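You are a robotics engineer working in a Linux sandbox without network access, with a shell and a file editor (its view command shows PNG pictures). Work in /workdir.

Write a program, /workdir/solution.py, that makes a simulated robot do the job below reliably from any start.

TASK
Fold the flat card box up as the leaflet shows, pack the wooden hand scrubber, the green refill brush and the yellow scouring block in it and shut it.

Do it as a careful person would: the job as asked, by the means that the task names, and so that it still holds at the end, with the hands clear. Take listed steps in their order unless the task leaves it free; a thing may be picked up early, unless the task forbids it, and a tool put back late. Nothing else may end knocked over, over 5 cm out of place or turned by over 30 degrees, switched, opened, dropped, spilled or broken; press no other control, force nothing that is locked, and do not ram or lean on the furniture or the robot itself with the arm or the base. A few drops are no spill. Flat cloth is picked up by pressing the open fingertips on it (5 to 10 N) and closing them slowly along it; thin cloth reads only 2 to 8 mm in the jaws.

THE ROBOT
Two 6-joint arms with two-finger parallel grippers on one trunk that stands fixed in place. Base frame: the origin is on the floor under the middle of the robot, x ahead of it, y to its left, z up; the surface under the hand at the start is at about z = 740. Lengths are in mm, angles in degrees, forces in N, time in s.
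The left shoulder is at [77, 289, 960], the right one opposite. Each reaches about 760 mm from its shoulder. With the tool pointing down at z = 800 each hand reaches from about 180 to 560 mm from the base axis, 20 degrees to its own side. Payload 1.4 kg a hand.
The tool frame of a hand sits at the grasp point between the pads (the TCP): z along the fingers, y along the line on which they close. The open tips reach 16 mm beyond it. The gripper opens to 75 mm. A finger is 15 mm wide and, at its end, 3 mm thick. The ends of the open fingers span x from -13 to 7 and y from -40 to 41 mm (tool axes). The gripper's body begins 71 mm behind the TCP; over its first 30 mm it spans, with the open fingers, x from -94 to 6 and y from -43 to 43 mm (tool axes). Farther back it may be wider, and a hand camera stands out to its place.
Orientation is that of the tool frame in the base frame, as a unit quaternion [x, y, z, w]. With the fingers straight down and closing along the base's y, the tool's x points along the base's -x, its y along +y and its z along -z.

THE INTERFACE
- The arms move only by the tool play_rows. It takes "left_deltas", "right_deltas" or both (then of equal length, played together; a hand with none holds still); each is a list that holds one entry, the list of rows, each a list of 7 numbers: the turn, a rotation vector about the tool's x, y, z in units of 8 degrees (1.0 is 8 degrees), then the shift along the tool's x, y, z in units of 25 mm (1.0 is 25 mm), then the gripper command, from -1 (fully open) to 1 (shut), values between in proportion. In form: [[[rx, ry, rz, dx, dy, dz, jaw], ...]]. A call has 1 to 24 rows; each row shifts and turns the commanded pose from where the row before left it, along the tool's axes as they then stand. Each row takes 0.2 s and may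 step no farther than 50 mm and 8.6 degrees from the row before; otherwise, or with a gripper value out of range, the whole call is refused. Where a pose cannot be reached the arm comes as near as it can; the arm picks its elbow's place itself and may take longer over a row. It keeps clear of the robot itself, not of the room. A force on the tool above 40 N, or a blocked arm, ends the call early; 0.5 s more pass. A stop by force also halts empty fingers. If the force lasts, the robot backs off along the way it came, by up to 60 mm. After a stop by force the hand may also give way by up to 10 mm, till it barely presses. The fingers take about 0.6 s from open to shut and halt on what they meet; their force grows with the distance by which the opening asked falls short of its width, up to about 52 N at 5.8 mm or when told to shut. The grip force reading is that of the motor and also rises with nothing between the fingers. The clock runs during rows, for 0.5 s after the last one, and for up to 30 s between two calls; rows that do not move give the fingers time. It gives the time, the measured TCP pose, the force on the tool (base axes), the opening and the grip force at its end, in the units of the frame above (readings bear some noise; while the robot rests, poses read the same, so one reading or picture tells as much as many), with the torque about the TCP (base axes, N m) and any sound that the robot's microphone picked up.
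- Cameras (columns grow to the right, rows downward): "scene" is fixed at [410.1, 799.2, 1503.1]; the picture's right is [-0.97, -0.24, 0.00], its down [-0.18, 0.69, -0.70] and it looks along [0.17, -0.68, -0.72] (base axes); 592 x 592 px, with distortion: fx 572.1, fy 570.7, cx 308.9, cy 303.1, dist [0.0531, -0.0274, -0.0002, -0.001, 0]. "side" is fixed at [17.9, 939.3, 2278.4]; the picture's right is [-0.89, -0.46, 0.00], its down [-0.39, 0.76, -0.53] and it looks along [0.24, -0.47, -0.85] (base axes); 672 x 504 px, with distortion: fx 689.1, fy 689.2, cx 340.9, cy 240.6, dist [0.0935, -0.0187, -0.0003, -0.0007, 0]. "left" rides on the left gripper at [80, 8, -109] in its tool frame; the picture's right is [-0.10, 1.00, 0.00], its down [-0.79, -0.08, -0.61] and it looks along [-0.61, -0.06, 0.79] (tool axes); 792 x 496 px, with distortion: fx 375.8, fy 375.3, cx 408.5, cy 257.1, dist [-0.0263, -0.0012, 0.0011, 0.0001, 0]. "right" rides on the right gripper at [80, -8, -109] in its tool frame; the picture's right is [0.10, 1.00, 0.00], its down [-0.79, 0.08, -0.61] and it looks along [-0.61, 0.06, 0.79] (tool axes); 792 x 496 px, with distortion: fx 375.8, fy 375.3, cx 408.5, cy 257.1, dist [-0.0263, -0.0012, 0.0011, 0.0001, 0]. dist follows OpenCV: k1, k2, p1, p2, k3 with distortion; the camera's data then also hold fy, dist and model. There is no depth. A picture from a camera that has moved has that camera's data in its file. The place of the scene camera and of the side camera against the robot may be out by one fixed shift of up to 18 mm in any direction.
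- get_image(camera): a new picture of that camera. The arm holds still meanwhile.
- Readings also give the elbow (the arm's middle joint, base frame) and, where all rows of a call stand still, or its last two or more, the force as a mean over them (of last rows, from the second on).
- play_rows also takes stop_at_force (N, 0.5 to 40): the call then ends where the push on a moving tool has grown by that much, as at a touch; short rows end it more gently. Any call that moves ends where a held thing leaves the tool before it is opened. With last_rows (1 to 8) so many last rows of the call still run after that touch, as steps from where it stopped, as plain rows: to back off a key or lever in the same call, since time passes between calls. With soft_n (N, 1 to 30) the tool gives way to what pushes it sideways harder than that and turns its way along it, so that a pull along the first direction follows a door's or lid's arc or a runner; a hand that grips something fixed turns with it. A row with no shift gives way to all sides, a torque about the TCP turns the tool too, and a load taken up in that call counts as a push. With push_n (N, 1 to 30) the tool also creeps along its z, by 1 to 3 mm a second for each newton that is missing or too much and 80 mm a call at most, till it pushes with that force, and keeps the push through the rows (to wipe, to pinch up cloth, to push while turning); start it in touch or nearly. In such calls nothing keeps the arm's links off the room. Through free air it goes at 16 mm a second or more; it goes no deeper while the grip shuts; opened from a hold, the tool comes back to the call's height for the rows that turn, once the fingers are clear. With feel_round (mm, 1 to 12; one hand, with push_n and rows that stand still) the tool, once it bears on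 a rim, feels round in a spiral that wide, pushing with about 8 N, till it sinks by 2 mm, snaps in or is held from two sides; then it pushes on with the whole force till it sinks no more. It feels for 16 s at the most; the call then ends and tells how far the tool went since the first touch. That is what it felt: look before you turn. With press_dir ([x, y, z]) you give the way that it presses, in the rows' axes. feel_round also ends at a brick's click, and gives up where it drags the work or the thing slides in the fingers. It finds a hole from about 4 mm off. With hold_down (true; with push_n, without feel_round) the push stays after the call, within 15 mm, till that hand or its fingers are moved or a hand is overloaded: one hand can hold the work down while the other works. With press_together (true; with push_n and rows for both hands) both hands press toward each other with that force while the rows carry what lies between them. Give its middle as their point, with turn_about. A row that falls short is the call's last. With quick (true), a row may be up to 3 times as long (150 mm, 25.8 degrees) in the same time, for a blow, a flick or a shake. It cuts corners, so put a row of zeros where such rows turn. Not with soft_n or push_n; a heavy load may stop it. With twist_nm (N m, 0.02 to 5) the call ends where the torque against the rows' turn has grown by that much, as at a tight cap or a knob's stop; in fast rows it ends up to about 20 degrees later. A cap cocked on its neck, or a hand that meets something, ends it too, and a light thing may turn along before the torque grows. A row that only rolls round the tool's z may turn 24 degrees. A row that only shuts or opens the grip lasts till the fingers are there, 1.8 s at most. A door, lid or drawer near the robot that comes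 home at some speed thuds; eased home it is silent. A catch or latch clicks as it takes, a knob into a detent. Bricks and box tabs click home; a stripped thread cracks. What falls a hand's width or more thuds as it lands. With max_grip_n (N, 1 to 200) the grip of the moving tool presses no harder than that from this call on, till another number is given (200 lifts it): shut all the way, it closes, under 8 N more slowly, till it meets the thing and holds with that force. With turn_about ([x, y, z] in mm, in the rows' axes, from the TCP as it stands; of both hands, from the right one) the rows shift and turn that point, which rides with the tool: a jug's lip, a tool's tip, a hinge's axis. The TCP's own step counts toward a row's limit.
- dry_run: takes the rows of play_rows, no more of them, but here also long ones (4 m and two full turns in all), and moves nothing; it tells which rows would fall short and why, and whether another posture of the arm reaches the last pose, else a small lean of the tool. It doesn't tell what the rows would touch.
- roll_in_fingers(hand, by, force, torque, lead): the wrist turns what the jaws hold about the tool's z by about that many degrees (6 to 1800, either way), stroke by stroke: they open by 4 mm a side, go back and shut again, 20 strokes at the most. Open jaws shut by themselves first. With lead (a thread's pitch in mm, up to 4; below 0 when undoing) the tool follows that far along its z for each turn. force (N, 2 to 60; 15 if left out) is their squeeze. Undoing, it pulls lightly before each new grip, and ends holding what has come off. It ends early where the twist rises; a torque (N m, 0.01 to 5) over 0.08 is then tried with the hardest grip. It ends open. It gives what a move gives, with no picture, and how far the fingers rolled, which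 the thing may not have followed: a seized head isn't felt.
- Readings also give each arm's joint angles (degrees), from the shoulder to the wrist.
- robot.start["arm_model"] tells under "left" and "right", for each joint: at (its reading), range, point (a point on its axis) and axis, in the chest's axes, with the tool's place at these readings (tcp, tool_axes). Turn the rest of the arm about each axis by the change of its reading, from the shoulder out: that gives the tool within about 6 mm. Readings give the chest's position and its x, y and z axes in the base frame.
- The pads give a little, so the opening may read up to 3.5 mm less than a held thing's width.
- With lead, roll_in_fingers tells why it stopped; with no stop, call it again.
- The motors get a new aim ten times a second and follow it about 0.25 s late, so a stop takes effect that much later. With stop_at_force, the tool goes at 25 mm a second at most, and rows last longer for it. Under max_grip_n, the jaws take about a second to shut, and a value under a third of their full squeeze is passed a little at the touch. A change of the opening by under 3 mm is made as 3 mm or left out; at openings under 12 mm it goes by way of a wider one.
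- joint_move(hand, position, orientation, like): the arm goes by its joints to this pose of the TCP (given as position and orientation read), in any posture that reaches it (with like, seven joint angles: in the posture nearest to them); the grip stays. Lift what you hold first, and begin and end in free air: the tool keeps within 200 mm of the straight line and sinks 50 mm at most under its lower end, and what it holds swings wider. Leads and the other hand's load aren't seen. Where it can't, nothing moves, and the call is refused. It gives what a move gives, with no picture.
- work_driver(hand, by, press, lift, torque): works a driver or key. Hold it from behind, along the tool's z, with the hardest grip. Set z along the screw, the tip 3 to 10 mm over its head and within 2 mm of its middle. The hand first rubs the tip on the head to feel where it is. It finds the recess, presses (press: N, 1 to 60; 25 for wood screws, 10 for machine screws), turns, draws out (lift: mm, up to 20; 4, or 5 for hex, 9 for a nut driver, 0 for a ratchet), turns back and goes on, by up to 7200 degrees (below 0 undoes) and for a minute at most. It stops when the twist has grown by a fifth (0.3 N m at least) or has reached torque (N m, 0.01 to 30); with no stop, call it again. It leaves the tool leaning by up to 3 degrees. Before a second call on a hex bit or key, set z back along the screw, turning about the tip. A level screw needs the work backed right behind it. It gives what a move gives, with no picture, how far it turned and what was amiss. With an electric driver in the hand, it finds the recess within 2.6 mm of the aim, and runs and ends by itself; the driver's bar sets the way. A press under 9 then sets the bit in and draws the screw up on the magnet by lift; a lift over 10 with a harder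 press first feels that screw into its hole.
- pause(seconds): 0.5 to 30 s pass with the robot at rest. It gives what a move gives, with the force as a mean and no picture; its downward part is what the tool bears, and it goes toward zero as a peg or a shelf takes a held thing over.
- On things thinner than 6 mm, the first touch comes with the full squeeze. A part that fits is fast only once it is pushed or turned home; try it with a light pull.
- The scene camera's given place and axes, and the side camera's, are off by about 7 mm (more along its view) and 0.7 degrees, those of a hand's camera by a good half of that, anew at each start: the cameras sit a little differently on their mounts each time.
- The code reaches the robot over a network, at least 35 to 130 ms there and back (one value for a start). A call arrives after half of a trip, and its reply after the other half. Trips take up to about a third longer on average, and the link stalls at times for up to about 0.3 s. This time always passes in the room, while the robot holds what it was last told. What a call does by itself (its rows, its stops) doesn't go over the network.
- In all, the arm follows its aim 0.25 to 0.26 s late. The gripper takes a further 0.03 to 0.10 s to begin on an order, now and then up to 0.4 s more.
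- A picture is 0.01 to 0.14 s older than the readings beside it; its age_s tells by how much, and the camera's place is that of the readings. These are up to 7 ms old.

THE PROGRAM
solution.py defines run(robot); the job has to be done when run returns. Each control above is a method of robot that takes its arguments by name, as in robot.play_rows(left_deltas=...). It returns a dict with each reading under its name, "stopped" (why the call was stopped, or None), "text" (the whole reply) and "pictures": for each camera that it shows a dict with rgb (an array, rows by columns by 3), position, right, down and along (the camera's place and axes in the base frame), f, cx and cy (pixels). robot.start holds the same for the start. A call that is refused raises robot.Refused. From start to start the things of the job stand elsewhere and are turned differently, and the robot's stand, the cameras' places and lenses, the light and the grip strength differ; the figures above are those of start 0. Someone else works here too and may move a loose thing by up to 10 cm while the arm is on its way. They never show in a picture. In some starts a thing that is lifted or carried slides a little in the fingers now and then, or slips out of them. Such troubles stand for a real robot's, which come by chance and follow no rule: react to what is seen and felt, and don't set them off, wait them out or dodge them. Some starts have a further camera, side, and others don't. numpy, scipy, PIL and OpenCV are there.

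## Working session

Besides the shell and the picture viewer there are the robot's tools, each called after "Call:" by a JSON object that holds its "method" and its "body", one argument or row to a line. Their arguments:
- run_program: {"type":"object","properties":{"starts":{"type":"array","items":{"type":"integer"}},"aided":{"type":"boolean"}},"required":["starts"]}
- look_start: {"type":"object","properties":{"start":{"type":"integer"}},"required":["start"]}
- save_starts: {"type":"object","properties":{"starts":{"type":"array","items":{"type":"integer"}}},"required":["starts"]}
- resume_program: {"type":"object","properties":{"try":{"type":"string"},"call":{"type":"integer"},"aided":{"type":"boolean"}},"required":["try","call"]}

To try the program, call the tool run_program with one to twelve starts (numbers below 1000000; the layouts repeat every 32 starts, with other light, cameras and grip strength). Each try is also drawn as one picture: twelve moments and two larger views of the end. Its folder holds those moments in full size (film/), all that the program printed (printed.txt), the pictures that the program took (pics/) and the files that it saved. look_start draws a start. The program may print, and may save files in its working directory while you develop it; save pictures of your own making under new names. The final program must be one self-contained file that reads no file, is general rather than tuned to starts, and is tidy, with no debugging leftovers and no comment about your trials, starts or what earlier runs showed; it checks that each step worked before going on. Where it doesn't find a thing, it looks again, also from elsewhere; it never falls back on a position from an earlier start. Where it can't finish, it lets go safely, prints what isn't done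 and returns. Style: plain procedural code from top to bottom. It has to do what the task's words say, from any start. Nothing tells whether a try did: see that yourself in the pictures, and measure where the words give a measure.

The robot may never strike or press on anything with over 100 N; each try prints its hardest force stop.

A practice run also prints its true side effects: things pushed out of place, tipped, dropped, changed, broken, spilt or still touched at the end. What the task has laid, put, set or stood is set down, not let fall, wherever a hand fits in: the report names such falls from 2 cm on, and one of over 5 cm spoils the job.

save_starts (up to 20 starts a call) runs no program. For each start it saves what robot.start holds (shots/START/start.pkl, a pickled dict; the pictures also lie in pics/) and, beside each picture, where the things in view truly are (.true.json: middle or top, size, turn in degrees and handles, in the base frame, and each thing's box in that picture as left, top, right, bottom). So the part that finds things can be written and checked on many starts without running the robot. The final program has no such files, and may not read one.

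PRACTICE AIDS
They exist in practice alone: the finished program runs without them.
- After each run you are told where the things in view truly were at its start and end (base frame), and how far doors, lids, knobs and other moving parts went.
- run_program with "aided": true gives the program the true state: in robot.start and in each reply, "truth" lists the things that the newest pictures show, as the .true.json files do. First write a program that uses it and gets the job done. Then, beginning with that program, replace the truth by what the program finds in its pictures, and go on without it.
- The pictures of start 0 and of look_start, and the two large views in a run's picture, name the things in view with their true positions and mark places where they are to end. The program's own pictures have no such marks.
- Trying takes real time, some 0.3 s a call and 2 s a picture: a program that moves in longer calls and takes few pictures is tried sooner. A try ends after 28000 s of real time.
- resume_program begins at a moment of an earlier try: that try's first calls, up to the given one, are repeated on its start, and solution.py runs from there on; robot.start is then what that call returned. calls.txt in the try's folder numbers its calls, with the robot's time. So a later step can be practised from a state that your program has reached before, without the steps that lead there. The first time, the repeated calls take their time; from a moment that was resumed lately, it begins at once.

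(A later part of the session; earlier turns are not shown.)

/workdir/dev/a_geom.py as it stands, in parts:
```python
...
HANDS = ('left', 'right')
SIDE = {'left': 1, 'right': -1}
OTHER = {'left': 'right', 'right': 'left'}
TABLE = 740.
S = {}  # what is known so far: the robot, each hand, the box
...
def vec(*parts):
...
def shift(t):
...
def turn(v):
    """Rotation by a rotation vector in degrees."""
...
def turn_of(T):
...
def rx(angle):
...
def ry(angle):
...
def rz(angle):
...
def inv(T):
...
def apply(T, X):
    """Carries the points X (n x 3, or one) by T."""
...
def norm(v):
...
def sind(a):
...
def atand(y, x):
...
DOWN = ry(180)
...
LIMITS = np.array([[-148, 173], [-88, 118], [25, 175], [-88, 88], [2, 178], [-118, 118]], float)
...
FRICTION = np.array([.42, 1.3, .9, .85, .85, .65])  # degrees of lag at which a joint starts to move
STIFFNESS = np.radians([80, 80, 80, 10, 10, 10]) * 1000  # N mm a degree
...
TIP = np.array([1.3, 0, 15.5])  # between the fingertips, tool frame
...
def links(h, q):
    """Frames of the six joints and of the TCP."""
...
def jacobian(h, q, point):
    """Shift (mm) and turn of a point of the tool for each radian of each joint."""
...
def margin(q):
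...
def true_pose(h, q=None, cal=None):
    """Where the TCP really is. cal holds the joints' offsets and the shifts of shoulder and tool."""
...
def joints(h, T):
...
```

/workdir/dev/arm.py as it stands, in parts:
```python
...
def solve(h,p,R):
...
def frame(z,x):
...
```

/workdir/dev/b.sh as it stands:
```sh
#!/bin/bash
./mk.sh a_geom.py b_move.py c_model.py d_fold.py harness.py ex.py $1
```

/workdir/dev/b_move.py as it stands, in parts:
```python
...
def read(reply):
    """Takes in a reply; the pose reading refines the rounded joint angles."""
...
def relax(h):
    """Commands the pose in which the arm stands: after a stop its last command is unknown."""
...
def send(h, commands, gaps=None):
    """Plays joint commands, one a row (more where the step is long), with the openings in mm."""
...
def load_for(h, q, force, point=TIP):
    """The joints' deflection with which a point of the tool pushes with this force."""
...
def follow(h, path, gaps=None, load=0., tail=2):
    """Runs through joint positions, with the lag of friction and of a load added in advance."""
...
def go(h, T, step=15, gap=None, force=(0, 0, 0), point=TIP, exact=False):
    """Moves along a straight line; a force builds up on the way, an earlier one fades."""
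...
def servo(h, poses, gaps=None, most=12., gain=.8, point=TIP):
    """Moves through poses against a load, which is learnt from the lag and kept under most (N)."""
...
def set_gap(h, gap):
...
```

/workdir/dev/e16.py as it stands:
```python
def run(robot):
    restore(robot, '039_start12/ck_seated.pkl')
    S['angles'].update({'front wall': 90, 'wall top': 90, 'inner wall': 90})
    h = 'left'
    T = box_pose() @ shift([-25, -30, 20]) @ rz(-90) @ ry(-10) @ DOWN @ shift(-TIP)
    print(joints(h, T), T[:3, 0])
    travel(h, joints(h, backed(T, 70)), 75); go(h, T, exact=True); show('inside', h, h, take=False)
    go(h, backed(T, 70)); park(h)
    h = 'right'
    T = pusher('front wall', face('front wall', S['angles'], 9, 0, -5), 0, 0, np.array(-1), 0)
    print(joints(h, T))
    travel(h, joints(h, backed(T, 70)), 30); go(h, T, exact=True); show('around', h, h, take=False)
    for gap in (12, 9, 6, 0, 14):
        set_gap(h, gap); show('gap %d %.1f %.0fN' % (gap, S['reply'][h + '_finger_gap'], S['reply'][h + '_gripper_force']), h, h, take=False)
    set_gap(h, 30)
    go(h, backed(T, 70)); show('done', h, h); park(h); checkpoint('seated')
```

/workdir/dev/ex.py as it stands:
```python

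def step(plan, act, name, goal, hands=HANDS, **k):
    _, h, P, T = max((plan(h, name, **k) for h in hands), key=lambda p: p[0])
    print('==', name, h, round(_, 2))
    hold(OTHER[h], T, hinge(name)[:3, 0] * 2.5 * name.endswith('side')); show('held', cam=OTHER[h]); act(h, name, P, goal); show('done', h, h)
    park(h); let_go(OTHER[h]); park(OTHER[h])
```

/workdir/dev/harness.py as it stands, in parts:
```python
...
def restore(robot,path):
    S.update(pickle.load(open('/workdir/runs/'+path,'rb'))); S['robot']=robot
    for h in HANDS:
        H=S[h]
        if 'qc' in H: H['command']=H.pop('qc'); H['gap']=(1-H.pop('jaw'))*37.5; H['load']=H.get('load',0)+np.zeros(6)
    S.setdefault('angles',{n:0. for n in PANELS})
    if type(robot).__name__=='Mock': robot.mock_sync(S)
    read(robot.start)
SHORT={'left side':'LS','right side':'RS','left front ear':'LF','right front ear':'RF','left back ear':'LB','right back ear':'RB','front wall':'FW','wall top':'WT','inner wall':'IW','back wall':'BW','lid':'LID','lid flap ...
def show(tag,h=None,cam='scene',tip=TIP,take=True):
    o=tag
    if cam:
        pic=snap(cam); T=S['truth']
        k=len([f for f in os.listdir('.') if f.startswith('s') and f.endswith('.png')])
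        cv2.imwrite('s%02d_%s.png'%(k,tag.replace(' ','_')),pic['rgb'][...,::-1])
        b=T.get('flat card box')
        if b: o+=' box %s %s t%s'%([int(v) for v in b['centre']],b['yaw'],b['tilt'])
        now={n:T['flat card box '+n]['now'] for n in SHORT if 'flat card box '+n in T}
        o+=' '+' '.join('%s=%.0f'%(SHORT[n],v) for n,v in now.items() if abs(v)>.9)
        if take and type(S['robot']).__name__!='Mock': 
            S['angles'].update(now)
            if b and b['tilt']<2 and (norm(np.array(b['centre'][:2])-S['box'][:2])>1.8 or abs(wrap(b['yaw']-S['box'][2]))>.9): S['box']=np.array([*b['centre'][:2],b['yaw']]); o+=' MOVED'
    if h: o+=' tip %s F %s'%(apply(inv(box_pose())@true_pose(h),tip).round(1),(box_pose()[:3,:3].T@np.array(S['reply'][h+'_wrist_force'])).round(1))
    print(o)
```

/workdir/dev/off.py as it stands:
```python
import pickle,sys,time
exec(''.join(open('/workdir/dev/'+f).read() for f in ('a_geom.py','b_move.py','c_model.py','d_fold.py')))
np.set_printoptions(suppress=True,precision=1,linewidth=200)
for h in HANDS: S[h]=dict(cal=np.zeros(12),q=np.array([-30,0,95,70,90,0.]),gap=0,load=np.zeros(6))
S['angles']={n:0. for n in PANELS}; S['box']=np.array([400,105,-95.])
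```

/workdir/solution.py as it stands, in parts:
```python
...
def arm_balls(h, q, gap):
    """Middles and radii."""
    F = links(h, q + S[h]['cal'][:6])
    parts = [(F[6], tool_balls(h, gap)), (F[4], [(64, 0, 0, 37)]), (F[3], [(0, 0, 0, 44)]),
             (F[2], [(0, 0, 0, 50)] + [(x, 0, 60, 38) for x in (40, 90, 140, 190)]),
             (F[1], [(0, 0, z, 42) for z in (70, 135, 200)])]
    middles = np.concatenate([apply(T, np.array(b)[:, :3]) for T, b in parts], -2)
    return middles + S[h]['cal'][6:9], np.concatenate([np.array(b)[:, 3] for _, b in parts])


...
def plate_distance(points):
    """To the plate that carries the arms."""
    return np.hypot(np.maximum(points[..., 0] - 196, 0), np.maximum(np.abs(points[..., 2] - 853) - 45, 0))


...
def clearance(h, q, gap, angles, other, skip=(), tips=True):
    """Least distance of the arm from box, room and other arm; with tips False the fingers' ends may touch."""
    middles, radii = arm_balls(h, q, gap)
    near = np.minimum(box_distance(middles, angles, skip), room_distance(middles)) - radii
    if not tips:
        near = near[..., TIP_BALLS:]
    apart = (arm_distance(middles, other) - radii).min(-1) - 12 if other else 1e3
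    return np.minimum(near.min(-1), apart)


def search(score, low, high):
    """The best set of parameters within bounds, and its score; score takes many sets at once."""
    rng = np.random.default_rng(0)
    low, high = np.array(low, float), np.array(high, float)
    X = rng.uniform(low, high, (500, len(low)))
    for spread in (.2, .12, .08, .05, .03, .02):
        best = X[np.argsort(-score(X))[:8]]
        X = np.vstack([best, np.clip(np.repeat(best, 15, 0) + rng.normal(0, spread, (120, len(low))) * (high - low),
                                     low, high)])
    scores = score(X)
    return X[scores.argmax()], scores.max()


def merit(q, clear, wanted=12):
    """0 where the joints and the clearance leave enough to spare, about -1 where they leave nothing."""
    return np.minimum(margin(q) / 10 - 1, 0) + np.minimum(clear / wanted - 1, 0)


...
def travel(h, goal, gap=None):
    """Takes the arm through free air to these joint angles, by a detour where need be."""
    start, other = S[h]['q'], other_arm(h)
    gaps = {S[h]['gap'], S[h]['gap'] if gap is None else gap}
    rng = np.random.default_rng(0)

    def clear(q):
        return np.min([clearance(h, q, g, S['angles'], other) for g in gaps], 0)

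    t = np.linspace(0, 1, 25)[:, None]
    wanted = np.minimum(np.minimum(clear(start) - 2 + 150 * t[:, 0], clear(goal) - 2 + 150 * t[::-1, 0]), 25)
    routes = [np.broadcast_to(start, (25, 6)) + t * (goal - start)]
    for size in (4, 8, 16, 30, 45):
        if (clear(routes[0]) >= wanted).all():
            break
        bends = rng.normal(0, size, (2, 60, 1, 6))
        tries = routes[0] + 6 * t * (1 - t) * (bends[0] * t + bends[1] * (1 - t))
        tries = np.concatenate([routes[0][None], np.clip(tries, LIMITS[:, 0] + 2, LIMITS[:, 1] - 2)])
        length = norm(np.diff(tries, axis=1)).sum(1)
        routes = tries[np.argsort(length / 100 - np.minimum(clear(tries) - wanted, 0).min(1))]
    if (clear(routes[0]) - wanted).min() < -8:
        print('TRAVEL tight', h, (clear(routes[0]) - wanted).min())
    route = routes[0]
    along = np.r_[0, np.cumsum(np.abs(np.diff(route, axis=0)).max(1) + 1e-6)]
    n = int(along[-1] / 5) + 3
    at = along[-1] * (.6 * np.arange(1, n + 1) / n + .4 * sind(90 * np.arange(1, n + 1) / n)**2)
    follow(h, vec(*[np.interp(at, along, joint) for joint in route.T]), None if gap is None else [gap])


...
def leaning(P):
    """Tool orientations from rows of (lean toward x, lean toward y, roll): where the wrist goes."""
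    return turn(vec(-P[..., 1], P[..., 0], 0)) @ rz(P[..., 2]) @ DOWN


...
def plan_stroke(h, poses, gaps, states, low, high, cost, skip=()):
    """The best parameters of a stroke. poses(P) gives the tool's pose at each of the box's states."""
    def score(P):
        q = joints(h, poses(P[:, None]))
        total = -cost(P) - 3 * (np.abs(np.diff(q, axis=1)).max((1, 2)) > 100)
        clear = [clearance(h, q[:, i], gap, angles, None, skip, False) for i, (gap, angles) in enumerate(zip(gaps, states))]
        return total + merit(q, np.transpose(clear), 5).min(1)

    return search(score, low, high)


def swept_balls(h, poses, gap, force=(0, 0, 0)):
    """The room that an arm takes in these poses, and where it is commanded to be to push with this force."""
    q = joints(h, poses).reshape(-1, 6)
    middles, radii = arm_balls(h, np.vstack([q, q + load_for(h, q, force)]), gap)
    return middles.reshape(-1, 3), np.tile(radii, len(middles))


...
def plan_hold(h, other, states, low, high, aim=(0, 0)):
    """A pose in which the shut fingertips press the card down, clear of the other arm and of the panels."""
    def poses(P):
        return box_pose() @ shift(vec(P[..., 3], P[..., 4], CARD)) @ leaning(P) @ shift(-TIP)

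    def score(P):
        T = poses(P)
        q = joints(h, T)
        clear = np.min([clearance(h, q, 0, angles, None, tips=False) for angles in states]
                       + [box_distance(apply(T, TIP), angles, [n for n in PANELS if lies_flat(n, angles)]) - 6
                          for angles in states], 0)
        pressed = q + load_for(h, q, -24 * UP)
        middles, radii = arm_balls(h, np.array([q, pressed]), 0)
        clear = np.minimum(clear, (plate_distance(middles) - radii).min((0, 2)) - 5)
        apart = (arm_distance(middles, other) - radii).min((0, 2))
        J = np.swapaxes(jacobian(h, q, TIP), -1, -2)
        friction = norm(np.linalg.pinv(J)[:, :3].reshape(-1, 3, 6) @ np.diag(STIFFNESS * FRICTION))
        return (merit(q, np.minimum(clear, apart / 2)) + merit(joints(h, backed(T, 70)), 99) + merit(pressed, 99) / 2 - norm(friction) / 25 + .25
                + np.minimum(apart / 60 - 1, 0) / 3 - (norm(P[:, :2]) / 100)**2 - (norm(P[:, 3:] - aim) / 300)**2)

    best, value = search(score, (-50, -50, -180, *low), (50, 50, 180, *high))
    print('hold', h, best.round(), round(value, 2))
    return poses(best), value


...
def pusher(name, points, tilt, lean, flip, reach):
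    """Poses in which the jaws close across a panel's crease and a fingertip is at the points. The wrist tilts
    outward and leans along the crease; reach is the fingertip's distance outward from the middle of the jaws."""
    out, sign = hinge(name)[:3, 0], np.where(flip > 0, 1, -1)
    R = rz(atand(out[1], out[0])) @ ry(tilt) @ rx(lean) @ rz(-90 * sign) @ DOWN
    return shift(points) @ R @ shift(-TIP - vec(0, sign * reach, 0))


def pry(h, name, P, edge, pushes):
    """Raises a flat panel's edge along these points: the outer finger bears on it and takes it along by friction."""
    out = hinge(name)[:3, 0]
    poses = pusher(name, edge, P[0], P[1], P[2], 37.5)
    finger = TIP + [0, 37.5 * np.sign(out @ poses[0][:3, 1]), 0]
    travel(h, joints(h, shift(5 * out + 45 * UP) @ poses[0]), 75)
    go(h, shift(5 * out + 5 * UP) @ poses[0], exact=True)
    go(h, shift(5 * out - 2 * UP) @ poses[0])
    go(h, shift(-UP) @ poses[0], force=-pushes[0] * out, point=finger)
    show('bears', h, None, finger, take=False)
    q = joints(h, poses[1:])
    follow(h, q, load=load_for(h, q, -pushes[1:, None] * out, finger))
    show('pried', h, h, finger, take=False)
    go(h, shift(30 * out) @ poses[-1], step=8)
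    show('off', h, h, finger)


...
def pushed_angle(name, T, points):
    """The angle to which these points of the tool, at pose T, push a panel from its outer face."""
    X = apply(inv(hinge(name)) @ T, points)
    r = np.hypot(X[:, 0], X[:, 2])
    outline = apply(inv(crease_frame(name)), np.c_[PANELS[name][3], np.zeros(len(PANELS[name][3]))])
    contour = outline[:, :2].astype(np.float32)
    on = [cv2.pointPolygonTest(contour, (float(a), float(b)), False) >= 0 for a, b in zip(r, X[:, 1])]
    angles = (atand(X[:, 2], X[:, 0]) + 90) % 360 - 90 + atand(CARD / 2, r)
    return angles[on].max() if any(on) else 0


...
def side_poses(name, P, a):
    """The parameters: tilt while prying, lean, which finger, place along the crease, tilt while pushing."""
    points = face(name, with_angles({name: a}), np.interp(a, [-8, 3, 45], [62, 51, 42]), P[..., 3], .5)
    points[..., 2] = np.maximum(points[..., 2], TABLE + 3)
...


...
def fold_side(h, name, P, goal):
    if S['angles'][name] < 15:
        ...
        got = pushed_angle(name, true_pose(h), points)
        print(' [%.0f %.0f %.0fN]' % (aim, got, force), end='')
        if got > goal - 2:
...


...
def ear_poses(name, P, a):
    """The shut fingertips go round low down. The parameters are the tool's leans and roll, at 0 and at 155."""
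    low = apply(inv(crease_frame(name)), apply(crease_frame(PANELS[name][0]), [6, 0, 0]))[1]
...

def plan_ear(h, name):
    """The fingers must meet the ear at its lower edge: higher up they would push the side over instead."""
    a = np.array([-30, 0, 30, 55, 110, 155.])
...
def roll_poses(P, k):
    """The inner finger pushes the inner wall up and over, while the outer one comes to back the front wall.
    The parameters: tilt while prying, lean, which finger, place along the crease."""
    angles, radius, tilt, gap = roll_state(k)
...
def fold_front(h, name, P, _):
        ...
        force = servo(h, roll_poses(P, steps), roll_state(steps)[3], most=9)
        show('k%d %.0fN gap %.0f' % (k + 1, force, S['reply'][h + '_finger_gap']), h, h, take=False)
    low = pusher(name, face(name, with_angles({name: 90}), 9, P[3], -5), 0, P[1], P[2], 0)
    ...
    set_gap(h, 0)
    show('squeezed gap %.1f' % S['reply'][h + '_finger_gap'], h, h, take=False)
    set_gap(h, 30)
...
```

View /tmp/a.png

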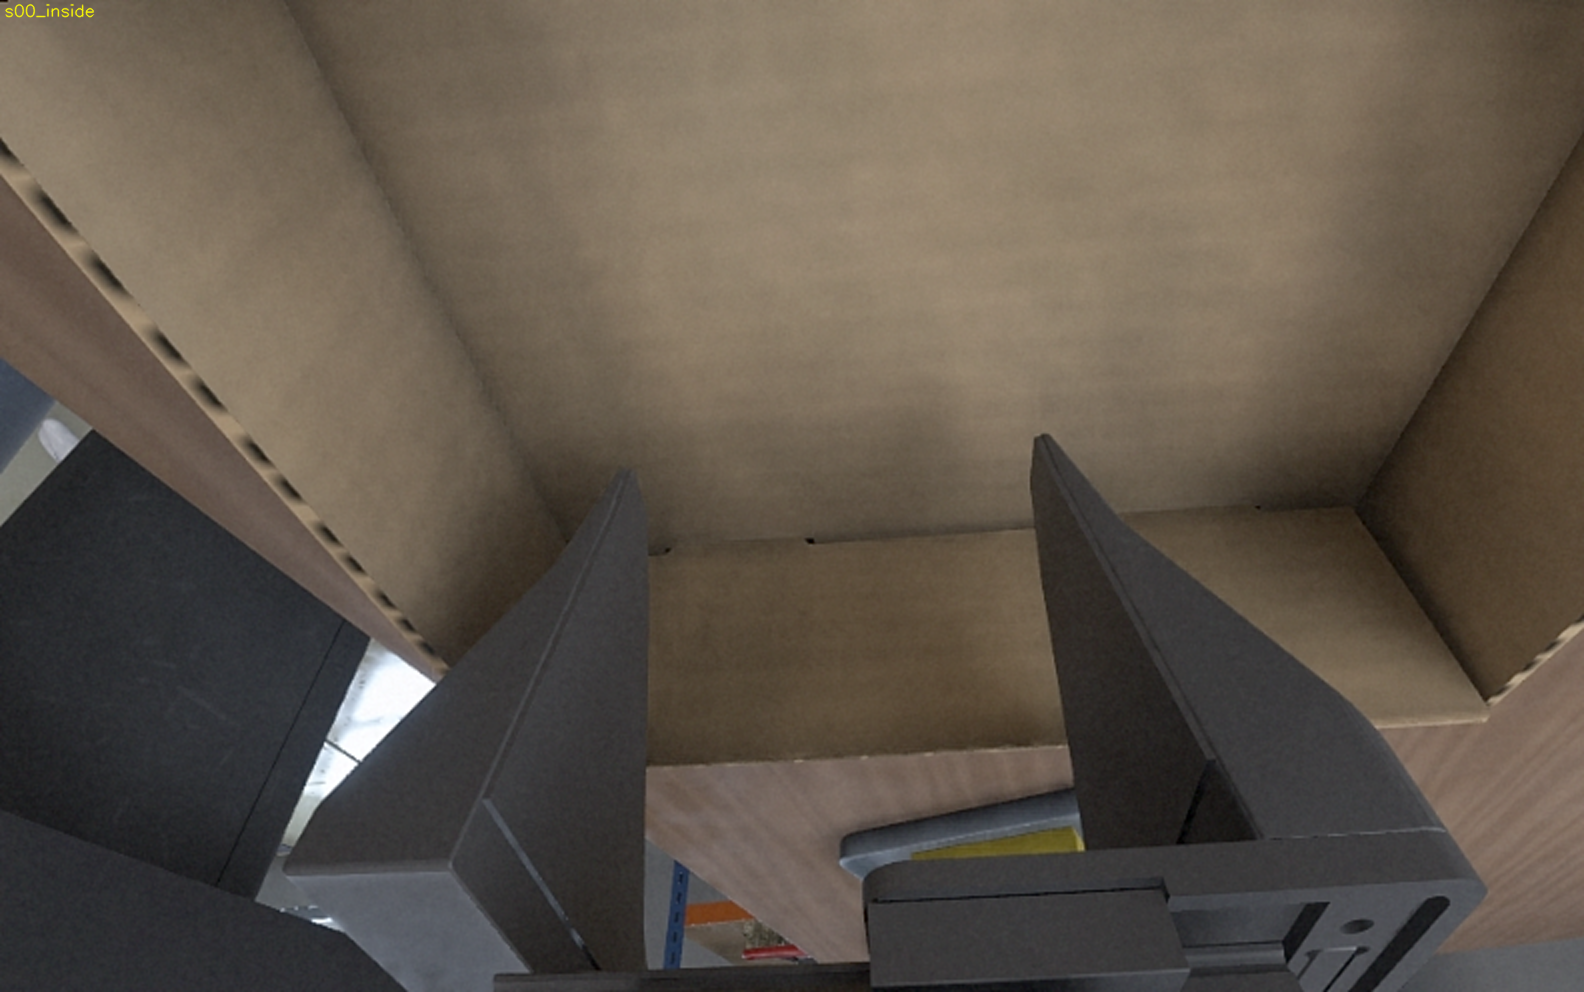

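```bash
cd /workdir/dev
cp c_model.py c_model_old.py; cp d_fold.py d_fold_old2.py
cat > c_model.py <<'E'

# ---------------------------------------------------------------- the box
# The blank's frame has its origin under the middle of the base, y toward the lid and z up. A panel has a parent,
# the direction in which it leaves its crease, the crease's distance and an outline. A state of the box gives its
# place (x, y, yaw), how far it is tipped onto its back and each panel's angle; the values may be arrays.

CARD = 3.
UP = np.array([0, 0, 1.])


def mirrored(half):
    return half + [(-x, y) for x, y in half[::-1]]


PANELS = {
    'base': (None, (0, 0), 0, mirrored([(96.5, -76.6), (96.5, 76.4)])),
    'front wall': ('base', (0, -1), 76.6, mirrored([(97, -129.8), (97, -76.6)])),
    'wall top': ('front wall', (0, -1), 129.8, mirrored([(94.5, -136.6), (94.5, -129.8)])),
    'inner wall': ('wall top', (0, -1), 136.6, mirrored([(93, -187.3), (94.3, -136.6)])),
    'back wall': ('base', (0, 1), 76.4, mirrored([(97, 76.4), (97, 129.3)])),
    'lid': ('back wall', (0, 1), 129.3, mirrored([(92, 129.3), (92, 272.2)])),
    'lid flap': ('lid', (0, 1), 272.2, mirrored([(88, 272.2), (77, 317)])),
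}
for hand_name in HANDS:
    sx = -SIDE[hand_name]
    for part, parent, way, crease, outline in (
            ('side', 'base', (sx, 0), 96.5, [(96.5, -74), (150, -74), (150, 74), (96.5, 74)]),
            ('front ear', hand_name + ' side', (0, -1), 73.2,
             [(100, -132), (139.5, -132), (148, -112.5), (148, -73.2), (100, -73.2)]),
            ('back ear', hand_name + ' side', (0, 1), 73.2,
             [(100, 73.2), (148, 73.2), (148, 112.5), (139.5, 132), (100, 132)]),
            ('lid wing', 'lid', (sx, 0), 92,
             [(92, 132), (103, 137), (115, 147), (126, 160), (133, 172), (137, 185), (137, 248), (92, 265)])):
        PANELS[hand_name + ' ' + part] = (parent, way, crease, [(sx * x, y) for x, y in outline[::sx]])

# On the flat blank: x out along the panel, y along its crease, z up.
CREASES = {name: rz(atand(dy, dx)) @ shift([distance, 0, CARD / 2]) for name, (_, (dx, dy), distance, _) in PANELS.items()}


def state(changes):
    return {**S['box'], **changes}


def stages(changes, at):
    """The states at these places along a chain of changes; place 0 is the present state."""
    chain = [S['box']]
    for change in changes:
        chain.append({**chain[-1], **change})
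    return {key: np.interp(at, np.arange(len(chain)), [box[key] for box in chain]) for key in S['box']}


def blank_pose(box=None):
    box = box or S['box']
    return shift(vec(box['x'], box['y'], TABLE)) @ rz(box['yaw'])


def folded(name, angle):
    return CREASES[name] @ ry(-np.asarray(angle, float)) @ inv(CREASES[name])


def panel_poses(box=None):
    """For each panel, what carries it from the flat blank to its place in the robot's frame."""
    box = box or S['box']
    poses = {'base': blank_pose(box) @ folded('back wall', -box['tip'])}
    for name, (parent, *_) in PANELS.items():
        if parent:
            poses[name] = poses[parent] @ folded(name, box[name])
    return poses


def plane(name, box=None):
    """The crease frame of a panel, turned with the panel."""
    return panel_poses(box)[name] @ CREASES[name]


def hinge(name):
    """The crease frame of a panel as it would be with the panel unfolded."""
    return plane(name, state({name: 0}))


def face(name, box, radius, along=0., off=0.):
    """The point at a distance off from the outer face of a panel."""
    return (plane(name, box) @ shift(vec(radius, along, -CARD / 2 - np.asarray(off, float))))[..., :3, 3]


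def lying():
    return [name for name, T in panel_poses().items() if T[2, 2] > .99 and T[2, 3] < TABLE + 15]


# ---------------------------------------------------------------- clearance (the arm as a set of balls)

FINGER_SECTIONS = [(15.5, -4.2, 6.8, 2.4), (-13, -26, 8.6, 7), (-29, -38.5, 9, 12), (-47, -62, 10, 19),
                   (-64, -94, 10, 27)]  # z, least x, most x, thickness
TIP_BALLS = 18  # the first balls are those of the fingers' ends


def finger_section(z):
    sections = np.array(FINGER_SECTIONS[::-1])
    return [np.interp(z, sections[:, 0], sections[:, i]) for i in (1, 2, 3)]


def tool_balls(h):
    """Rows of middle, radius and the way in which the ball moves as the jaws open."""
    balls = []
    for z, n in ((12, 3), (0, 3), (-13, 3), (-28, 3), (-45, 4), (-63, 5)):
        x0, x1, thick = finger_section(z)
        r = thick / 2 + .5
        balls += [(x, s * thick / 2, z, r, s) for x in np.linspace(x0 + r, x1 - r, n) for s in (1, -1)]
    balls += [(x, y, -87, 18, 0) for x in (-78, -44, -10) for y in (-27, 0, 27)]
    balls += [(-44, 0, z, 31, 0) for z in (-115, -145, -175)]
    balls += [(x, 0, -120, 8, 0) for x in (0, 20, 40, 60)] + [(87, 8 * SIDE[h], -117, 18, 0)]
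    return np.array(balls)


TOOL_BALLS = {h: tool_balls(h) for h in HANDS}
LINK_BALLS = [(4, np.array([(64, 0, 0, 37)])), (3, np.array([(0, 0, 0, 44)])),
              (2, np.array([(0, 0, 0, 50)] + [(x, 0, 60, 38) for x in (40, 90, 140, 190)])),
              (1, np.array([(0, 0, z, 42) for z in (70, 135, 200)]))]


def arm_balls(h, q, gap):
    """Middles and radii."""
    F, tool = links(h, q + S[h]['cal'][:6]), TOOL_BALLS[h]
    middles = [apply(F[6], tool[:, :3] + vec(0, np.multiply.outer(gap, tool[:, 4]) / 2, 0))]
    middles += [apply(F[i], balls[:, :3]) for i, balls in LINK_BALLS]
    return np.concatenate(middles, -2) + S[h]['cal'][6:9], np.concatenate([tool[:, 3]] + [b[:, 3] for _, b in LINK_BALLS])


def box_distance(points, box=None, skip=()):
    least = np.full(points.shape[:-1], 1e6)
    for name, T in panel_poses(box).items():
        if name not in skip:
            outline = np.array(PANELS[name][3])
            X = apply(inv(T), points)
            X -= np.clip(X, np.r_[outline.min(0), 0], np.r_[outline.max(0), CARD])
            least = np.minimum(least, np.einsum('...i,...i', X, X))
    return np.sqrt(least)


def plate_distance(points):
    """To the plate that carries the arms."""
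    return np.hypot(np.maximum(points[..., 0] - 196, 0), np.maximum(np.abs(points[..., 2] - 853) - 45, 0))


def room_distance(points):
    return np.minimum(points[..., 2] - TABLE, plate_distance(points))


def arm_distance(points, balls):
    middles, radii = balls
    squared = (points**2).sum(-1)[..., None] - 2 * points @ middles.T + (middles**2).sum(-1)
    return (np.sqrt(np.maximum(squared, 0)) - radii).min(-1)


def other_arm(h):
    return arm_balls(OTHER[h], S[OTHER[h]]['q'], S[OTHER[h]]['gap'])


def clearance(h, q, gap, box=None, other=None, skip=(), tips=True):
    """Least distance of the arm from box, room and other arm; with tips False the fingers' ends may touch."""
    middles, radii = arm_balls(h, q, gap)
    near = np.minimum(box_distance(middles, box, skip), room_distance(middles)) - radii
    if not tips:
        near = near[..., TIP_BALLS:]
    apart = (arm_distance(middles, other) - radii).min(-1) - 12 if other else 1e3
    return np.minimum(near.min(-1), apart)


def search(score, low, high):
    """The best set of parameters within bounds, and its score; score takes many sets at once."""
    rng = np.random.default_rng(0)
    low, high = np.array(low, float), np.array(high, float)
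    X = rng.uniform(low, high, (400, len(low)))
    for spread in (.2, .12, .08, .05, .03, .02):
        best = X[np.argsort(-score(X))[:8]]
        X = np.vstack([best, np.clip(np.repeat(best, 12, 0) + rng.normal(0, spread, (96, len(low))) * (high - low),
                                     low, high)])
    scores = score(X)
    return X[scores.argmax()], scores.max()


def merit(q, clear, wanted=12):
    """0 where the joints and the clearance leave enough to spare, about -1 where they leave nothing."""
    return np.minimum(margin(q) / 10 - 1, 0) + np.minimum(clear / wanted - 1, 0)


def travel(h, goal, gap=None):
    """Takes the arm through free air to these joint angles, by a detour where need be."""
    start, other = S[h]['q'], other_arm(h)
    gaps = {S[h]['gap'], S[h]['gap'] if gap is None else gap}
    rng = np.random.default_rng(0)

    def clear(q):
        return np.min([clearance(h, q, g, other=other) for g in gaps], 0)

    t = np.linspace(0, 1, 25)[:, None]
    wanted = np.minimum(np.minimum(clear(start) - 2 + 150 * t[:, 0], clear(goal) - 2 + 150 * t[::-1, 0]), 25)
    routes = [np.broadcast_to(start, (25, 6)) + t * (goal - start)]
    for size in (4, 8, 16, 30, 45):
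        if (clear(routes[0]) >= wanted).all():
            break
        bends = rng.normal(0, size, (2, 60, 1, 6))
        tries = routes[0] + 6 * t * (1 - t) * (bends[0] * t + bends[1] * (1 - t))
        tries = np.concatenate([routes[0][None], np.clip(tries, LIMITS[:, 0] + 2, LIMITS[:, 1] - 2)])
        length = norm(np.diff(tries, axis=1)).sum(1)
        routes = tries[np.argsort(length / 100 - np.minimum(clear(tries) - wanted, 0).min(1))]
    if (clear(routes[0]) - wanted).min() < -8:
        print('TRAVEL tight', h, (clear(routes[0]) - wanted).min())
    route = routes[0]
    along = np.r_[0, np.cumsum(np.abs(np.diff(route, axis=0)).max(1) + 1e-6)]
    n = int(along[-1] / 5) + 3
    at = along[-1] * (.6 * np.arange(1, n + 1) / n + .4 * sind(90 * np.arange(1, n + 1) / n)**2)
    follow(h, vec(*[np.interp(at, along, joint) for joint in route.T]), None if gap is None else [gap])


def park(h):
    travel(h, np.array([-30, 0, 95, 70, 90, 0.]))
E
cat > d_fold.py <<'E'


# ---------------------------------------------------------------- planning a stroke

def leaning(P):
    """Tool orientations from rows of (lean toward x, lean toward y, roll): where the wrist goes."""
    return turn(vec(-P[..., 1], P[..., 0], 0)) @ rz(P[..., 2]) @ DOWN


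def backed(T, distance):
    return T @ shift([0, 0, -distance])


def plan_stroke(h, poses, gaps, boxes, low, high, cost, skip=(), other=None):
    """The best parameters of a stroke. poses(P) gives the tool's pose at each of the box's states."""
    def score(P):
        T = poses(P[:, None])
        q = joints(h, T)
        jumps = np.abs(np.diff(q, axis=1)).max((1, 2)) > 120
        return (merit(q, clearance(h, q, gaps, boxes, other, skip, False), 5).min(1) - cost(P) - 3 * jumps
                + merit(joints(h, backed(T[:, [0, -1]], 50)), 99).min(1) / 2)

    return search(score, low, high)


def swept_balls(h, poses, gap, force=(0, 0, 0)):
    """The room that an arm takes in these poses, and where it is commanded to be to push with this force."""
    q = joints(h, poses).reshape(-1, 6)
    middles, radii = arm_balls(h, np.vstack([q, q + load_for(h, q, force)]), gap)
    return middles.reshape(-1, 3), np.tile(radii, len(middles))


def join(*balls):
    return [np.concatenate(b) for b in zip(*balls)]


def plan_hold(h, other, boxes, low, high, aim=(0, 0)):
    """A pose in which the shut fingertips press the card down, clear of the other arm and of the panels."""
    flat = lying()

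    def poses(P):
        return blank_pose() @ shift(vec(P[..., 3], P[..., 4], CARD)) @ leaning(P) @ shift(-TIP)

    def score(P):
        T = poses(P)
        q = joints(h, T)
        every = np.repeat(q[:, None], np.broadcast(*boxes.values()).size, 1)
        tips = np.repeat(apply(T, TIP)[:, None, None], every.shape[1], 1)
        clear = np.minimum(clearance(h, every, 0, boxes, tips=False), box_distance(tips, boxes, flat)[..., 0] - 6).min(1)
        pressed = q + load_for(h, q, -24 * UP)
        middles, radii = arm_balls(h, np.array([q, pressed]), 0)
        clear = np.minimum(clear, (plate_distance(middles) - radii).min((0, 2)) + 5)
        apart = (arm_distance(middles, other) - radii).min((0, 2))
        J = np.swapaxes(jacobian(h, q, TIP), -1, -2)
        friction = norm(norm(np.linalg.pinv(J)[:, :3] * STIFFNESS * FRICTION))
        return (merit(q, np.minimum(clear, apart / 2)) + merit(joints(h, backed(T, 70)), 99) + merit(pressed, 99) / 2
                - friction / 25 + .25 + np.minimum(apart / 60 - 1, 0) / 3
                - (norm(P[:, :2]) / 100)**2 - (norm(P[:, 3:] - aim) / 300)**2)

    best, value = search(score, (-50, -50, -180, *low), (50, 50, 180, *high))
    print('hold', h, best.round(), round(value, 2))
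    return poses(best), value


def hold(h, T, against=(0, 0, 0), force=20):
    travel(h, joints(h, backed(T, 70)), 0)
    go(h, backed(T, 6), exact=True)
    q = joints(h, T)
    load = load_for(h, q, -force * UP)
    felt = np.linalg.solve(jacobian(h, q, TIP).T, STIFFNESS * (load + np.clip(load, -FRICTION, FRICTION)))[:3]
    go(h, T, step=2, force=-force * min(1, 25 / norm(felt)) * UP)
    if norm(against):
        follow(h, [q], load=S[h]['load'] + load_for(h, q, against))
    hand, share = S[h], min(1, 28 / norm(S['reply'][h + '_wrist_force']))
    send(h, [hand['q'] + share * (hand['command'] - hand['q'])] * 2)
    S[h]['holds'] = T


def let_go(h):
    T = S[h].pop('holds')
    go(h, shift(4 * UP) @ T, step=2)
    go(h, backed(T, 70))


def ease_off(h, poses, gaps=None):
    follow(h, joints(h, poses), gaps, np.linspace(S[h]['load'], 0, len(poses) + 1)[1:])


def pusher(name, points, tilt, lean, flip, reach):
    """Poses in which the jaws close across a panel's crease and a fingertip is at the points. The wrist tilts
    outward and leans along the crease; reach is the fingertip's distance outward from the middle of the jaws."""
    out, sign = outward(name), np.where(flip > 0, 1, -1)
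    R = rz(atand(out[1], out[0])) @ ry(tilt) @ rx(lean) @ rz(-90 * sign) @ DOWN
    return shift(points) @ R @ shift(-TIP - vec(0, sign * reach, 0))


def outward(name):
    return (blank_pose() @ CREASES[name])[:3, 0]


def pry(h, name, P, edge, pushes):
    """Raises a flat panel's edge along these points: the outer finger bears on it and takes it along by friction."""
    out = outward(name)
    poses = pusher(name, edge, P[0], P[1], P[2], 37.5)
    finger = TIP + [0, 37.5 * np.sign(out @ poses[0][:3, 1]), 0]
    travel(h, joints(h, shift(5 * out + 45 * UP) @ poses[0]), 75)
    go(h, shift(5 * out + 5 * UP) @ poses[0], exact=True)
    go(h, shift(5 * out - 2 * UP) @ poses[0])
    go(h, shift(-UP) @ poses[0], force=-pushes[0] * out, point=finger)
    show('bears', h, None, finger, take=False)
    q = joints(h, poses[1:])
    follow(h, q, load=load_for(h, q, -pushes[1:, None] * out, finger))
    show('pried', h, h, finger, take=False)
    go(h, shift(30 * out) @ poses[-1], step=8)
    show('off', h, h, finger)


def finger_points(gap):
    points = []
    for z in np.arange(15.5, -45, -2):
        x0, x1, thick = finger_section(z)
        points += [(x, s * y, z) for x in np.linspace(x0, x1, 4) for y in (gap / 2, gap / 2 + thick) for s in (1, -1)]
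    return np.array(points)


def pushed_angle(name, T, points):
    """The angle to which these points of the tool, at pose T, push a panel from its outer face."""
    X = apply(inv(hinge(name)) @ T, points)
    r = np.hypot(X[:, 0], X[:, 2])
    angles = (atand(X[:, 2], X[:, 0]) + 90) % 360 - 90 + atand(CARD / 2, r)
    return angles[r < FLAPS[name][0]].max(initial=0)


# ---------------------------------------------------------------- the sides and the lid's wings

FLAPS = {}  # width, middle of the straight edge, room along it, where the other hand may hold
for hand_name in HANDS:
    FLAPS[hand_name + ' side'] = 53.5, 0, 25, (-75, -55), (75, 55), (0, 0)
    FLAPS[hand_name + ' lid wing'] = 45, -212 * SIDE[hand_name], 12, (-70, 165), (70, 255), (0, 212)


def side_poses(name, P, a):
    """The parameters: tilt while prying, lean, which finger, place along the crease, tilt while pushing."""
    points = face(name, state({name: a}), FLAPS[name][0] + np.interp(a, [-8, 3, 45], [8.5, -2.5, -11.5]), P[..., 3], .5)
    points[..., 2] = np.maximum(points[..., 2], TABLE + 3)
    return pusher(name, points, P[..., 4], P[..., 1], P[..., 2], 17)


def plan_side(h, name):
    width, middle, room, *holding = FLAPS[name]
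    a = np.array([0, 40, -8, 90, 155.])
    boxes = state({name: np.maximum(a, 0)})

    def poses(P):
        edge = face(name, state({name: a[:2]}), width, P[..., 3])
        return np.concatenate([pusher(name, edge, P[..., 0], P[..., 1], P[..., 2], 37.5), side_poses(name, P, a[2:])], -3)

    P, value = plan_stroke(h, poses, [75, 75, 34, 34, 34], boxes, (6, -15, -1, middle - room, 25),
                           (16, 15, 1, middle + room, 45),
                           lambda P: (((P - [8, 0, 0, middle, 38]) / [30, 50, 99, 100, 50])**2).sum(1))
    out = outward(name)
    work = join(swept_balls(h, poses(P)[:2], 75, -12 * out), swept_balls(h, poses(P)[3:], 34, -5 * out - 6 * UP))
    T, held = plan_hold(OTHER[h], work, state({name: a[[0, 3, 4]]}), *holding)
    print(name, h, P.round(), round(value, 2))
    return value + held, h, P, T


def fold_side(h, name, P, goal):
    if S['box'][name] < 15:
        pry(h, name, P, face(name, state({name: np.linspace(0, 42, 11)}), FLAPS[name][0], P[3]), np.full(11, 10.))
        aim = -8.
        go(h, shift(12 * UP) @ side_poses(name, P, aim), gap=34)
    else:
        aim = S['box'][name] - 22
        travel(h, joints(h, backed(side_poses(name, P, aim), 50)), 34)
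    go(h, side_poses(name, P, aim), exact=True)
    finger = TIP + [0, 17 * np.sign(P[2]), 0]
    show('under', h, h, finger, take=False)
    points = finger_points(34)
    points = points[points[:, 1] * finger[1] > 0]
    for _ in range(15):
        step = min(goal - aim, 20 if aim < 100 else 10)
        force = servo(h, side_poses(name, P, aim + step * np.array([.25, .5, .75, 1])), most=14, point=finger)
        aim += step
        got = pushed_angle(name, true_pose(h), points)
        print(' [%.0f %.0f %.0fN]' % (aim, got, force), end='')
        if got > goal - 2:
            break
    show('over', h, h, finger, take=False)
    ease_off(h, side_poses(name, P, np.linspace(aim, 70, 9)))
    set_gap(h, 60)
    go(h, backed(true_pose(h), 50))
    S['box'][name] = 85


# ---------------------------------------------------------------- the ears

def ear_poses(name, P, a):
    """The shut fingertips go round low down. The parameters are the tool's leans and roll, at 0 and at 155."""
    low = apply(inv(CREASES[name]) @ CREASES[PANELS[name][0]], [6, 0, 0])[1]
    points = face(name, state({name: a}), 47, low, 4)
    points[..., 2] = TABLE + 8
    late = np.clip(np.asarray(a) / 155, 0, 1)[..., None]
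    return shift(points) @ leaning(P[..., :3] * (1 - late) + (P[..., 3:] + P[..., :3] * [0, 0, 1]) * late) @ shift(-TIP)


def plan_ear(h, name):
    """The fingers must meet the ear at its lower edge: higher up they would push the side over instead."""
    a = np.array([-30, 0, 30, 55, 110, 155.])
    planes = plane(name, state({name: a}))
    x0, x1, thick = finger_section(-29)
    corners = [(x, y, -29) for x in (x0, x1) for y in (-thick, thick)]

    def cost(P):
        spare = -apply(inv(planes) @ ear_poses(name, P[:, None], a), corners)[..., 2].max(2)
        return np.maximum([4, 11, 10, 5, -8, -2] - spare, 0).max(1) / 10 + ((P / [120, 120, 999, 90, 90, 400])**2).sum(1)

    P, value = plan_stroke(h, lambda P: ear_poses(name, P, a), 0, None, (-45, -45, -180, -40, -40, -120),
                           (45, 45, 180, 40, 40, 120), cost, [name])
    work = swept_balls(h, ear_poses(name, P, a), 0, 4 * planes[:, :3, 2])
    T, held = plan_hold(OTHER[h], work, state({name: a[1::2]}), (-70, -120), (70, 160))
    print(name, h, P.round(), round(value, 2))
    return value + held, h, P, T


def fold_ear(h, name, P, goal):
    a = np.linspace(S['box'][name] - 20, goal, 31)
    path = ear_poses(name, P, a)
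    travel(h, joints(h, backed(path[0], 60)), 0)
    go(h, path[0], exact=True)
    for i in range(1, 31, 5):
        servo(h, path[i:i + 5], most=6)
    show('over', h, h, take=False)
    ease_off(h, ear_poses(name, P, np.linspace(goal, 60, 14)))
    go(h, backed(true_pose(h), 60))
    S['box'][name] = 83


# ---------------------------------------------------------------- the front wall

ROLL = np.array([  # front wall, both creases of its top, fingertip from the inner wall's crease, tilt, opening
    (0, 0, 42, 44, 0), (20, 6, 36, 44, 0), (45, 14, 32, 40, 0), (75, 14, 30, 35, 24), (90, 24, 31, 35, 52),
    (90, 55, 33, 42, 55), (90, 80, 35, 36, 53), (90, 105, 36, 25, 48), (90, 130, 37, 10, 38), (90, 150, 38, 0, 27)], float)
FRONT = ('front wall', 'wall top', 'inner wall')


def roll_state(k):
    wall, top, radius, tilt, gap = [np.interp(k, np.arange(len(ROLL)), column) for column in ROLL.T]
    wall = np.maximum(wall, S['box']['front wall'] - 8)
    top = np.maximum(top, S['box']['wall top'] + S['box']['inner wall'] + np.minimum(top, 16))
    return state(dict(zip(FRONT, (wall, top / 2, top / 2)))), radius, tilt, gap


def roll_poses(P, k):
    """The inner finger pushes the inner wall up and over, while the outer one comes to back the front wall.
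    The parameters: tilt while prying, lean, which finger, place along the crease."""
    box, radius, tilt, gap = roll_state(k)
    points = face('inner wall', box, radius, P[..., 3], 1.5)
    points[..., 2] = np.maximum(points[..., 2], TABLE + 4)
    return pusher('front wall', points, tilt, P[..., 1], P[..., 2], -gap / 2)


def plan_front(h, name):
    k = np.array([0, 0, 2, 4, 6, 9])

    def poses(P):
        edge = face(name, state({name: [0]}), 110.7, P[..., 3])
        return np.concatenate([pusher(name, edge, P[..., 0], P[..., 1], P[..., 2], 37.5), roll_poses(P, k[1:])], -3)

    P, value = plan_stroke(h, poses, [75, *ROLL[k[1:], 4]], roll_state(k)[0], (6, -12, -1, -18), (16, 12, 1, 18),
                           lambda P: (((P - [8, 0, 0, 0]) / [30, 40, 99, 60])**2).sum(1), FRONT)
    work = swept_balls(h, poses(P), 50, -5 * outward(name) - 2 * UP)
    T, held = plan_hold(OTHER[h], work, roll_state(k[1::2])[0], (-70, 0), (70, 55), (0, 15))
    print(name, h, P.round(), round(value, 2))
    return value + held, h, P, T


def fold_front(h, name, P, _):
    a = np.linspace(0, 22, 13)
    pry(h, name, P, face('inner wall', state(dict.fromkeys(FRONT, a)), 50.7, P[3]), np.interp(a, [2, 10], [10, 8]))
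    start = shift(15 * outward(name)) @ roll_poses(P, 0)
    go(h, backed(start, 50), gap=0)
    go(h, start, exact=True)
    go(h, roll_poses(P, 0), step=5)
    show('under', h, h, take=False)
    for k in range(len(ROLL) - 1):
        steps = k + np.arange(1, 7) / 6
        force = servo(h, roll_poses(P, steps), roll_state(steps)[3], most=9)
        show('k%d %.0fN gap %.0f' % (k + 1, force, S['reply'][h + '_finger_gap']), h, h, take=False)
    low = pusher(name, face(name, state({name: 90}), 9, P[3], -5), 0, P[1], P[2], 0)
    for gap in (27, 22, 26, 20):
        q = joints(h, low)
        here = (true_pose(h) - low)[2, 3]
        follow(h, [q] * 3, [gap], load_for(h, q, -min(max(20 - .6 * here, 4), 12) * UP))
        show('down %d' % gap, h, h, take=False)
    follow(h, joints(h, true_pose(h)[None]))
    set_gap(h, 0)
    show('squeezed gap %.1f' % S['reply'][h + '_finger_gap'], h, h, take=False)
    set_gap(h, 30)
    go(h, backed(true_pose(h), 60))


# ---------------------------------------------------------------- moving a panel, or the box, in a pinch

def pinch_poses(name, boxes, P):
    """The fingers on both faces of a panel. The parameters: the tips' distance from its crease, their place along
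    the crease, the tool's lean along it, and which way round the hand is."""
    return (plane(name, boxes) @ shift(vec(P[..., 0], P[..., 1], 0)) @ rz(P[..., 2] - 90) @ rx(90)
            @ rz(180 * (P[..., 3] > 0)) @ shift(-TIP))


def plan_pinch(h, name, changes, radius, room=45, lean=55, other=None):
    boxes = stages(changes, np.r_[0, np.linspace(0, len(changes), 3 * len(changes) + 1)])
    gaps = np.r_[40, np.full(3 * len(changes) + 1, 3)]
    P, value = plan_stroke(h, lambda P: pinch_poses(name, boxes, P), gaps, boxes, (radius, -room, -lean, -1),
                           (radius, room, lean, 1), lambda P: (P[:, 1] / 150)**2 + (P[:, 2] / 120)**2, [name], other)
    print('pinch', h, name, P.round(), round(value, 2))
    return value, h, name, P


def pinch(h, T, gap=40):
    travel(h, joints(h, backed(T, 55)), gap)
    go(h, T, exact=True)
    set_gap(h, 0)
    print('gap', S['reply'][h + '_finger_gap'])


def unpinch(h, gap=30):
    follow(h, joints(h, true_pose(h)[None]))
    set_gap(h, gap)
    go(h, backed(true_pose(h), 55))


def lead(h, name, P, changes, most=6):
    """Takes the pinched panel through these changes of the box."""
    for change in changes:
        ends = pinch_poses(name, stages([change], [0, 1]), P)
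        n = int(max(norm((ends[1] - ends[0])[:3, 3]) / 9, norm(turn_of(inv(ends[0]) @ ends[1])) / 3.5)) + 2
        path = pinch_poses(name, stages([change], np.arange(1, n + 1) / n), P)
        for part in np.array_split(path, n // 8 + 1):
            force = servo(h, part, most=most, gain=.6)
            show('lead %.0fN' % force, h, h, take=False)
        S['box'].update(change)


def carry(changes, hands=HANDS, walls=('left side', 'right side')):
    _, h, name, P = max(plan_pinch(h, name, changes, 30) for h in hands for name in walls)
    pinch(h, pinch_poses(name, S['box'], P))
    lead(h, name, P, changes)
    unpinch(h)
    park(h)
E
python3 - <<'E'
s=open('harness.py').read()
s=s.replace("    S.setdefault('angles',{n:0. for n in PANELS})\n","""    if not isinstance(S['box'],dict): S['box']=dict(zip(('x','y','yaw'),S['box']),tip=0.,**S.pop('angles',{n:0. for n in PANELS})); S['box'].pop('base',0)
""")
old=s[s.index("        if take and type"):]
new='''        if take and type(S['robot']).__name__!='Mock':
            S['box'].update(now); K=('x','y','yaw','tip'); seen={n:T[k]['centre'] for n in PANELS for k in ['flat card box'+(' '+n)*(n!='base')] if k in T}
            def f(x):
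                Ps=panel_poses(state(dict(zip(K,x))))
                return np.concatenate([apply(Ps[n],[*(np.min(PANELS[n][3],0)+np.max(PANELS[n][3],0))/2,1.5])-c for n,c in seen.items()]+[(x-x0)*.01])
            x0=np.array([S['box'][k] for k in K],float); x=least_squares(f,x0,loss='soft_l1').x
            if abs(x[3])<1.5: x[3]=0
            if b and b['tilt']<2: x=np.array([*b['centre'][:2],b['yaw'],0.])
            if norm((x-x0)[:2])>1.8 or abs(x-x0)[2:].max()>.9: S['box'].update(zip(K,x)); o+=' MOVED %s'%x
    if h: o+=' tip %s F %s'%(apply(inv(blank_pose())@true_pose(h),tip).round(1),(blank_pose()[:3,:3].T@np.array(S['reply'][h+'_wrist_force'])).round(1))
    print(o)
'''
s=s.replace(old,new)
open('harness.py','w').write(s)
s=open('ex.py').read().replace("hinge(name)[:3, 0] * 2.5 * name.endswith('side')","outward(name) * 2.5 * (name in FLAPS)")
open('ex.py','w').write(s)
s=open('off.py').read()
s=s[:s.index("S['angles']")]+"S['box']=dict(x=400.,y=105.,yaw=-95.,tip=0.,**{n:0. for n in PANELS if n!='base'})\nTRAY={**{n:90. for n in PANELS if 'side' in n or 'ear' in n},'front wall':90,'wall top':70,'inner wall':108}\n"
open('off.py','w').write(s)
E
cat > /tmp/t1.py <<'E'
exec(open('off.py').read())
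_p=print
def print(*a,**k): pass
S['box'].update(TRAY); S['box'].update({'tip':48,'back wall':48})
t=time.time()
for yaw in (-75,-90,-105):
  for x in (260,300,340):
    o='yaw %d x %d:'%(yaw,x)
    for y in (40,100,160):
        S['box'].update(x=x,y=y,yaw=yaw)
        o+='  y%d %.2f %.2f'%(y,plan_side('left','left lid wing')[0],plan_side('right','right lid wing')[0])
    _p(o,flush=True)
_p(time.time()-t)
E
OPENBLAS_NUM_THREADS=1 python3 /tmp/t1.py
```

```text
yaw -75 x 260:  y40 -0.26 -0.29  y100 -0.30 -0.37  y160 -0.38 -3.45
yaw -75 x 300:  y40 -0.29 -0.40  y100 -0.36 -3.12  y160 -0.47 -6.74
yaw -75 x 340:  y40 -0.36 -4.34  y100 -0.52 -7.90  y160 -0.66 -7.16
yaw -90 x 260:  y40 -0.24 -0.23  y100 -0.26 -0.25  y160 -0.30 -0.31
yaw -90 x 300:  y40 -0.26 -0.27  y100 -0.30 -0.33  y160 -0.36 -0.42
yaw -90 x 340:  y40 -0.34 -0.37  y100 -0.40 -0.47  y160 -0.43 -5.17
yaw -105 x 260:  y40 -0.24 -0.24  y100 -0.25 -0.24  y160 -0.26 -0.25
yaw -105 x 300:  y40 -0.31 -0.27  y100 -0.31 -0.26  y160 -0.33 -0.26
yaw -105 x 340:  y40 -0.41 -0.32  y100 -0.44 -0.33  y160 -0.47 -0.37
58.46080780029297
```

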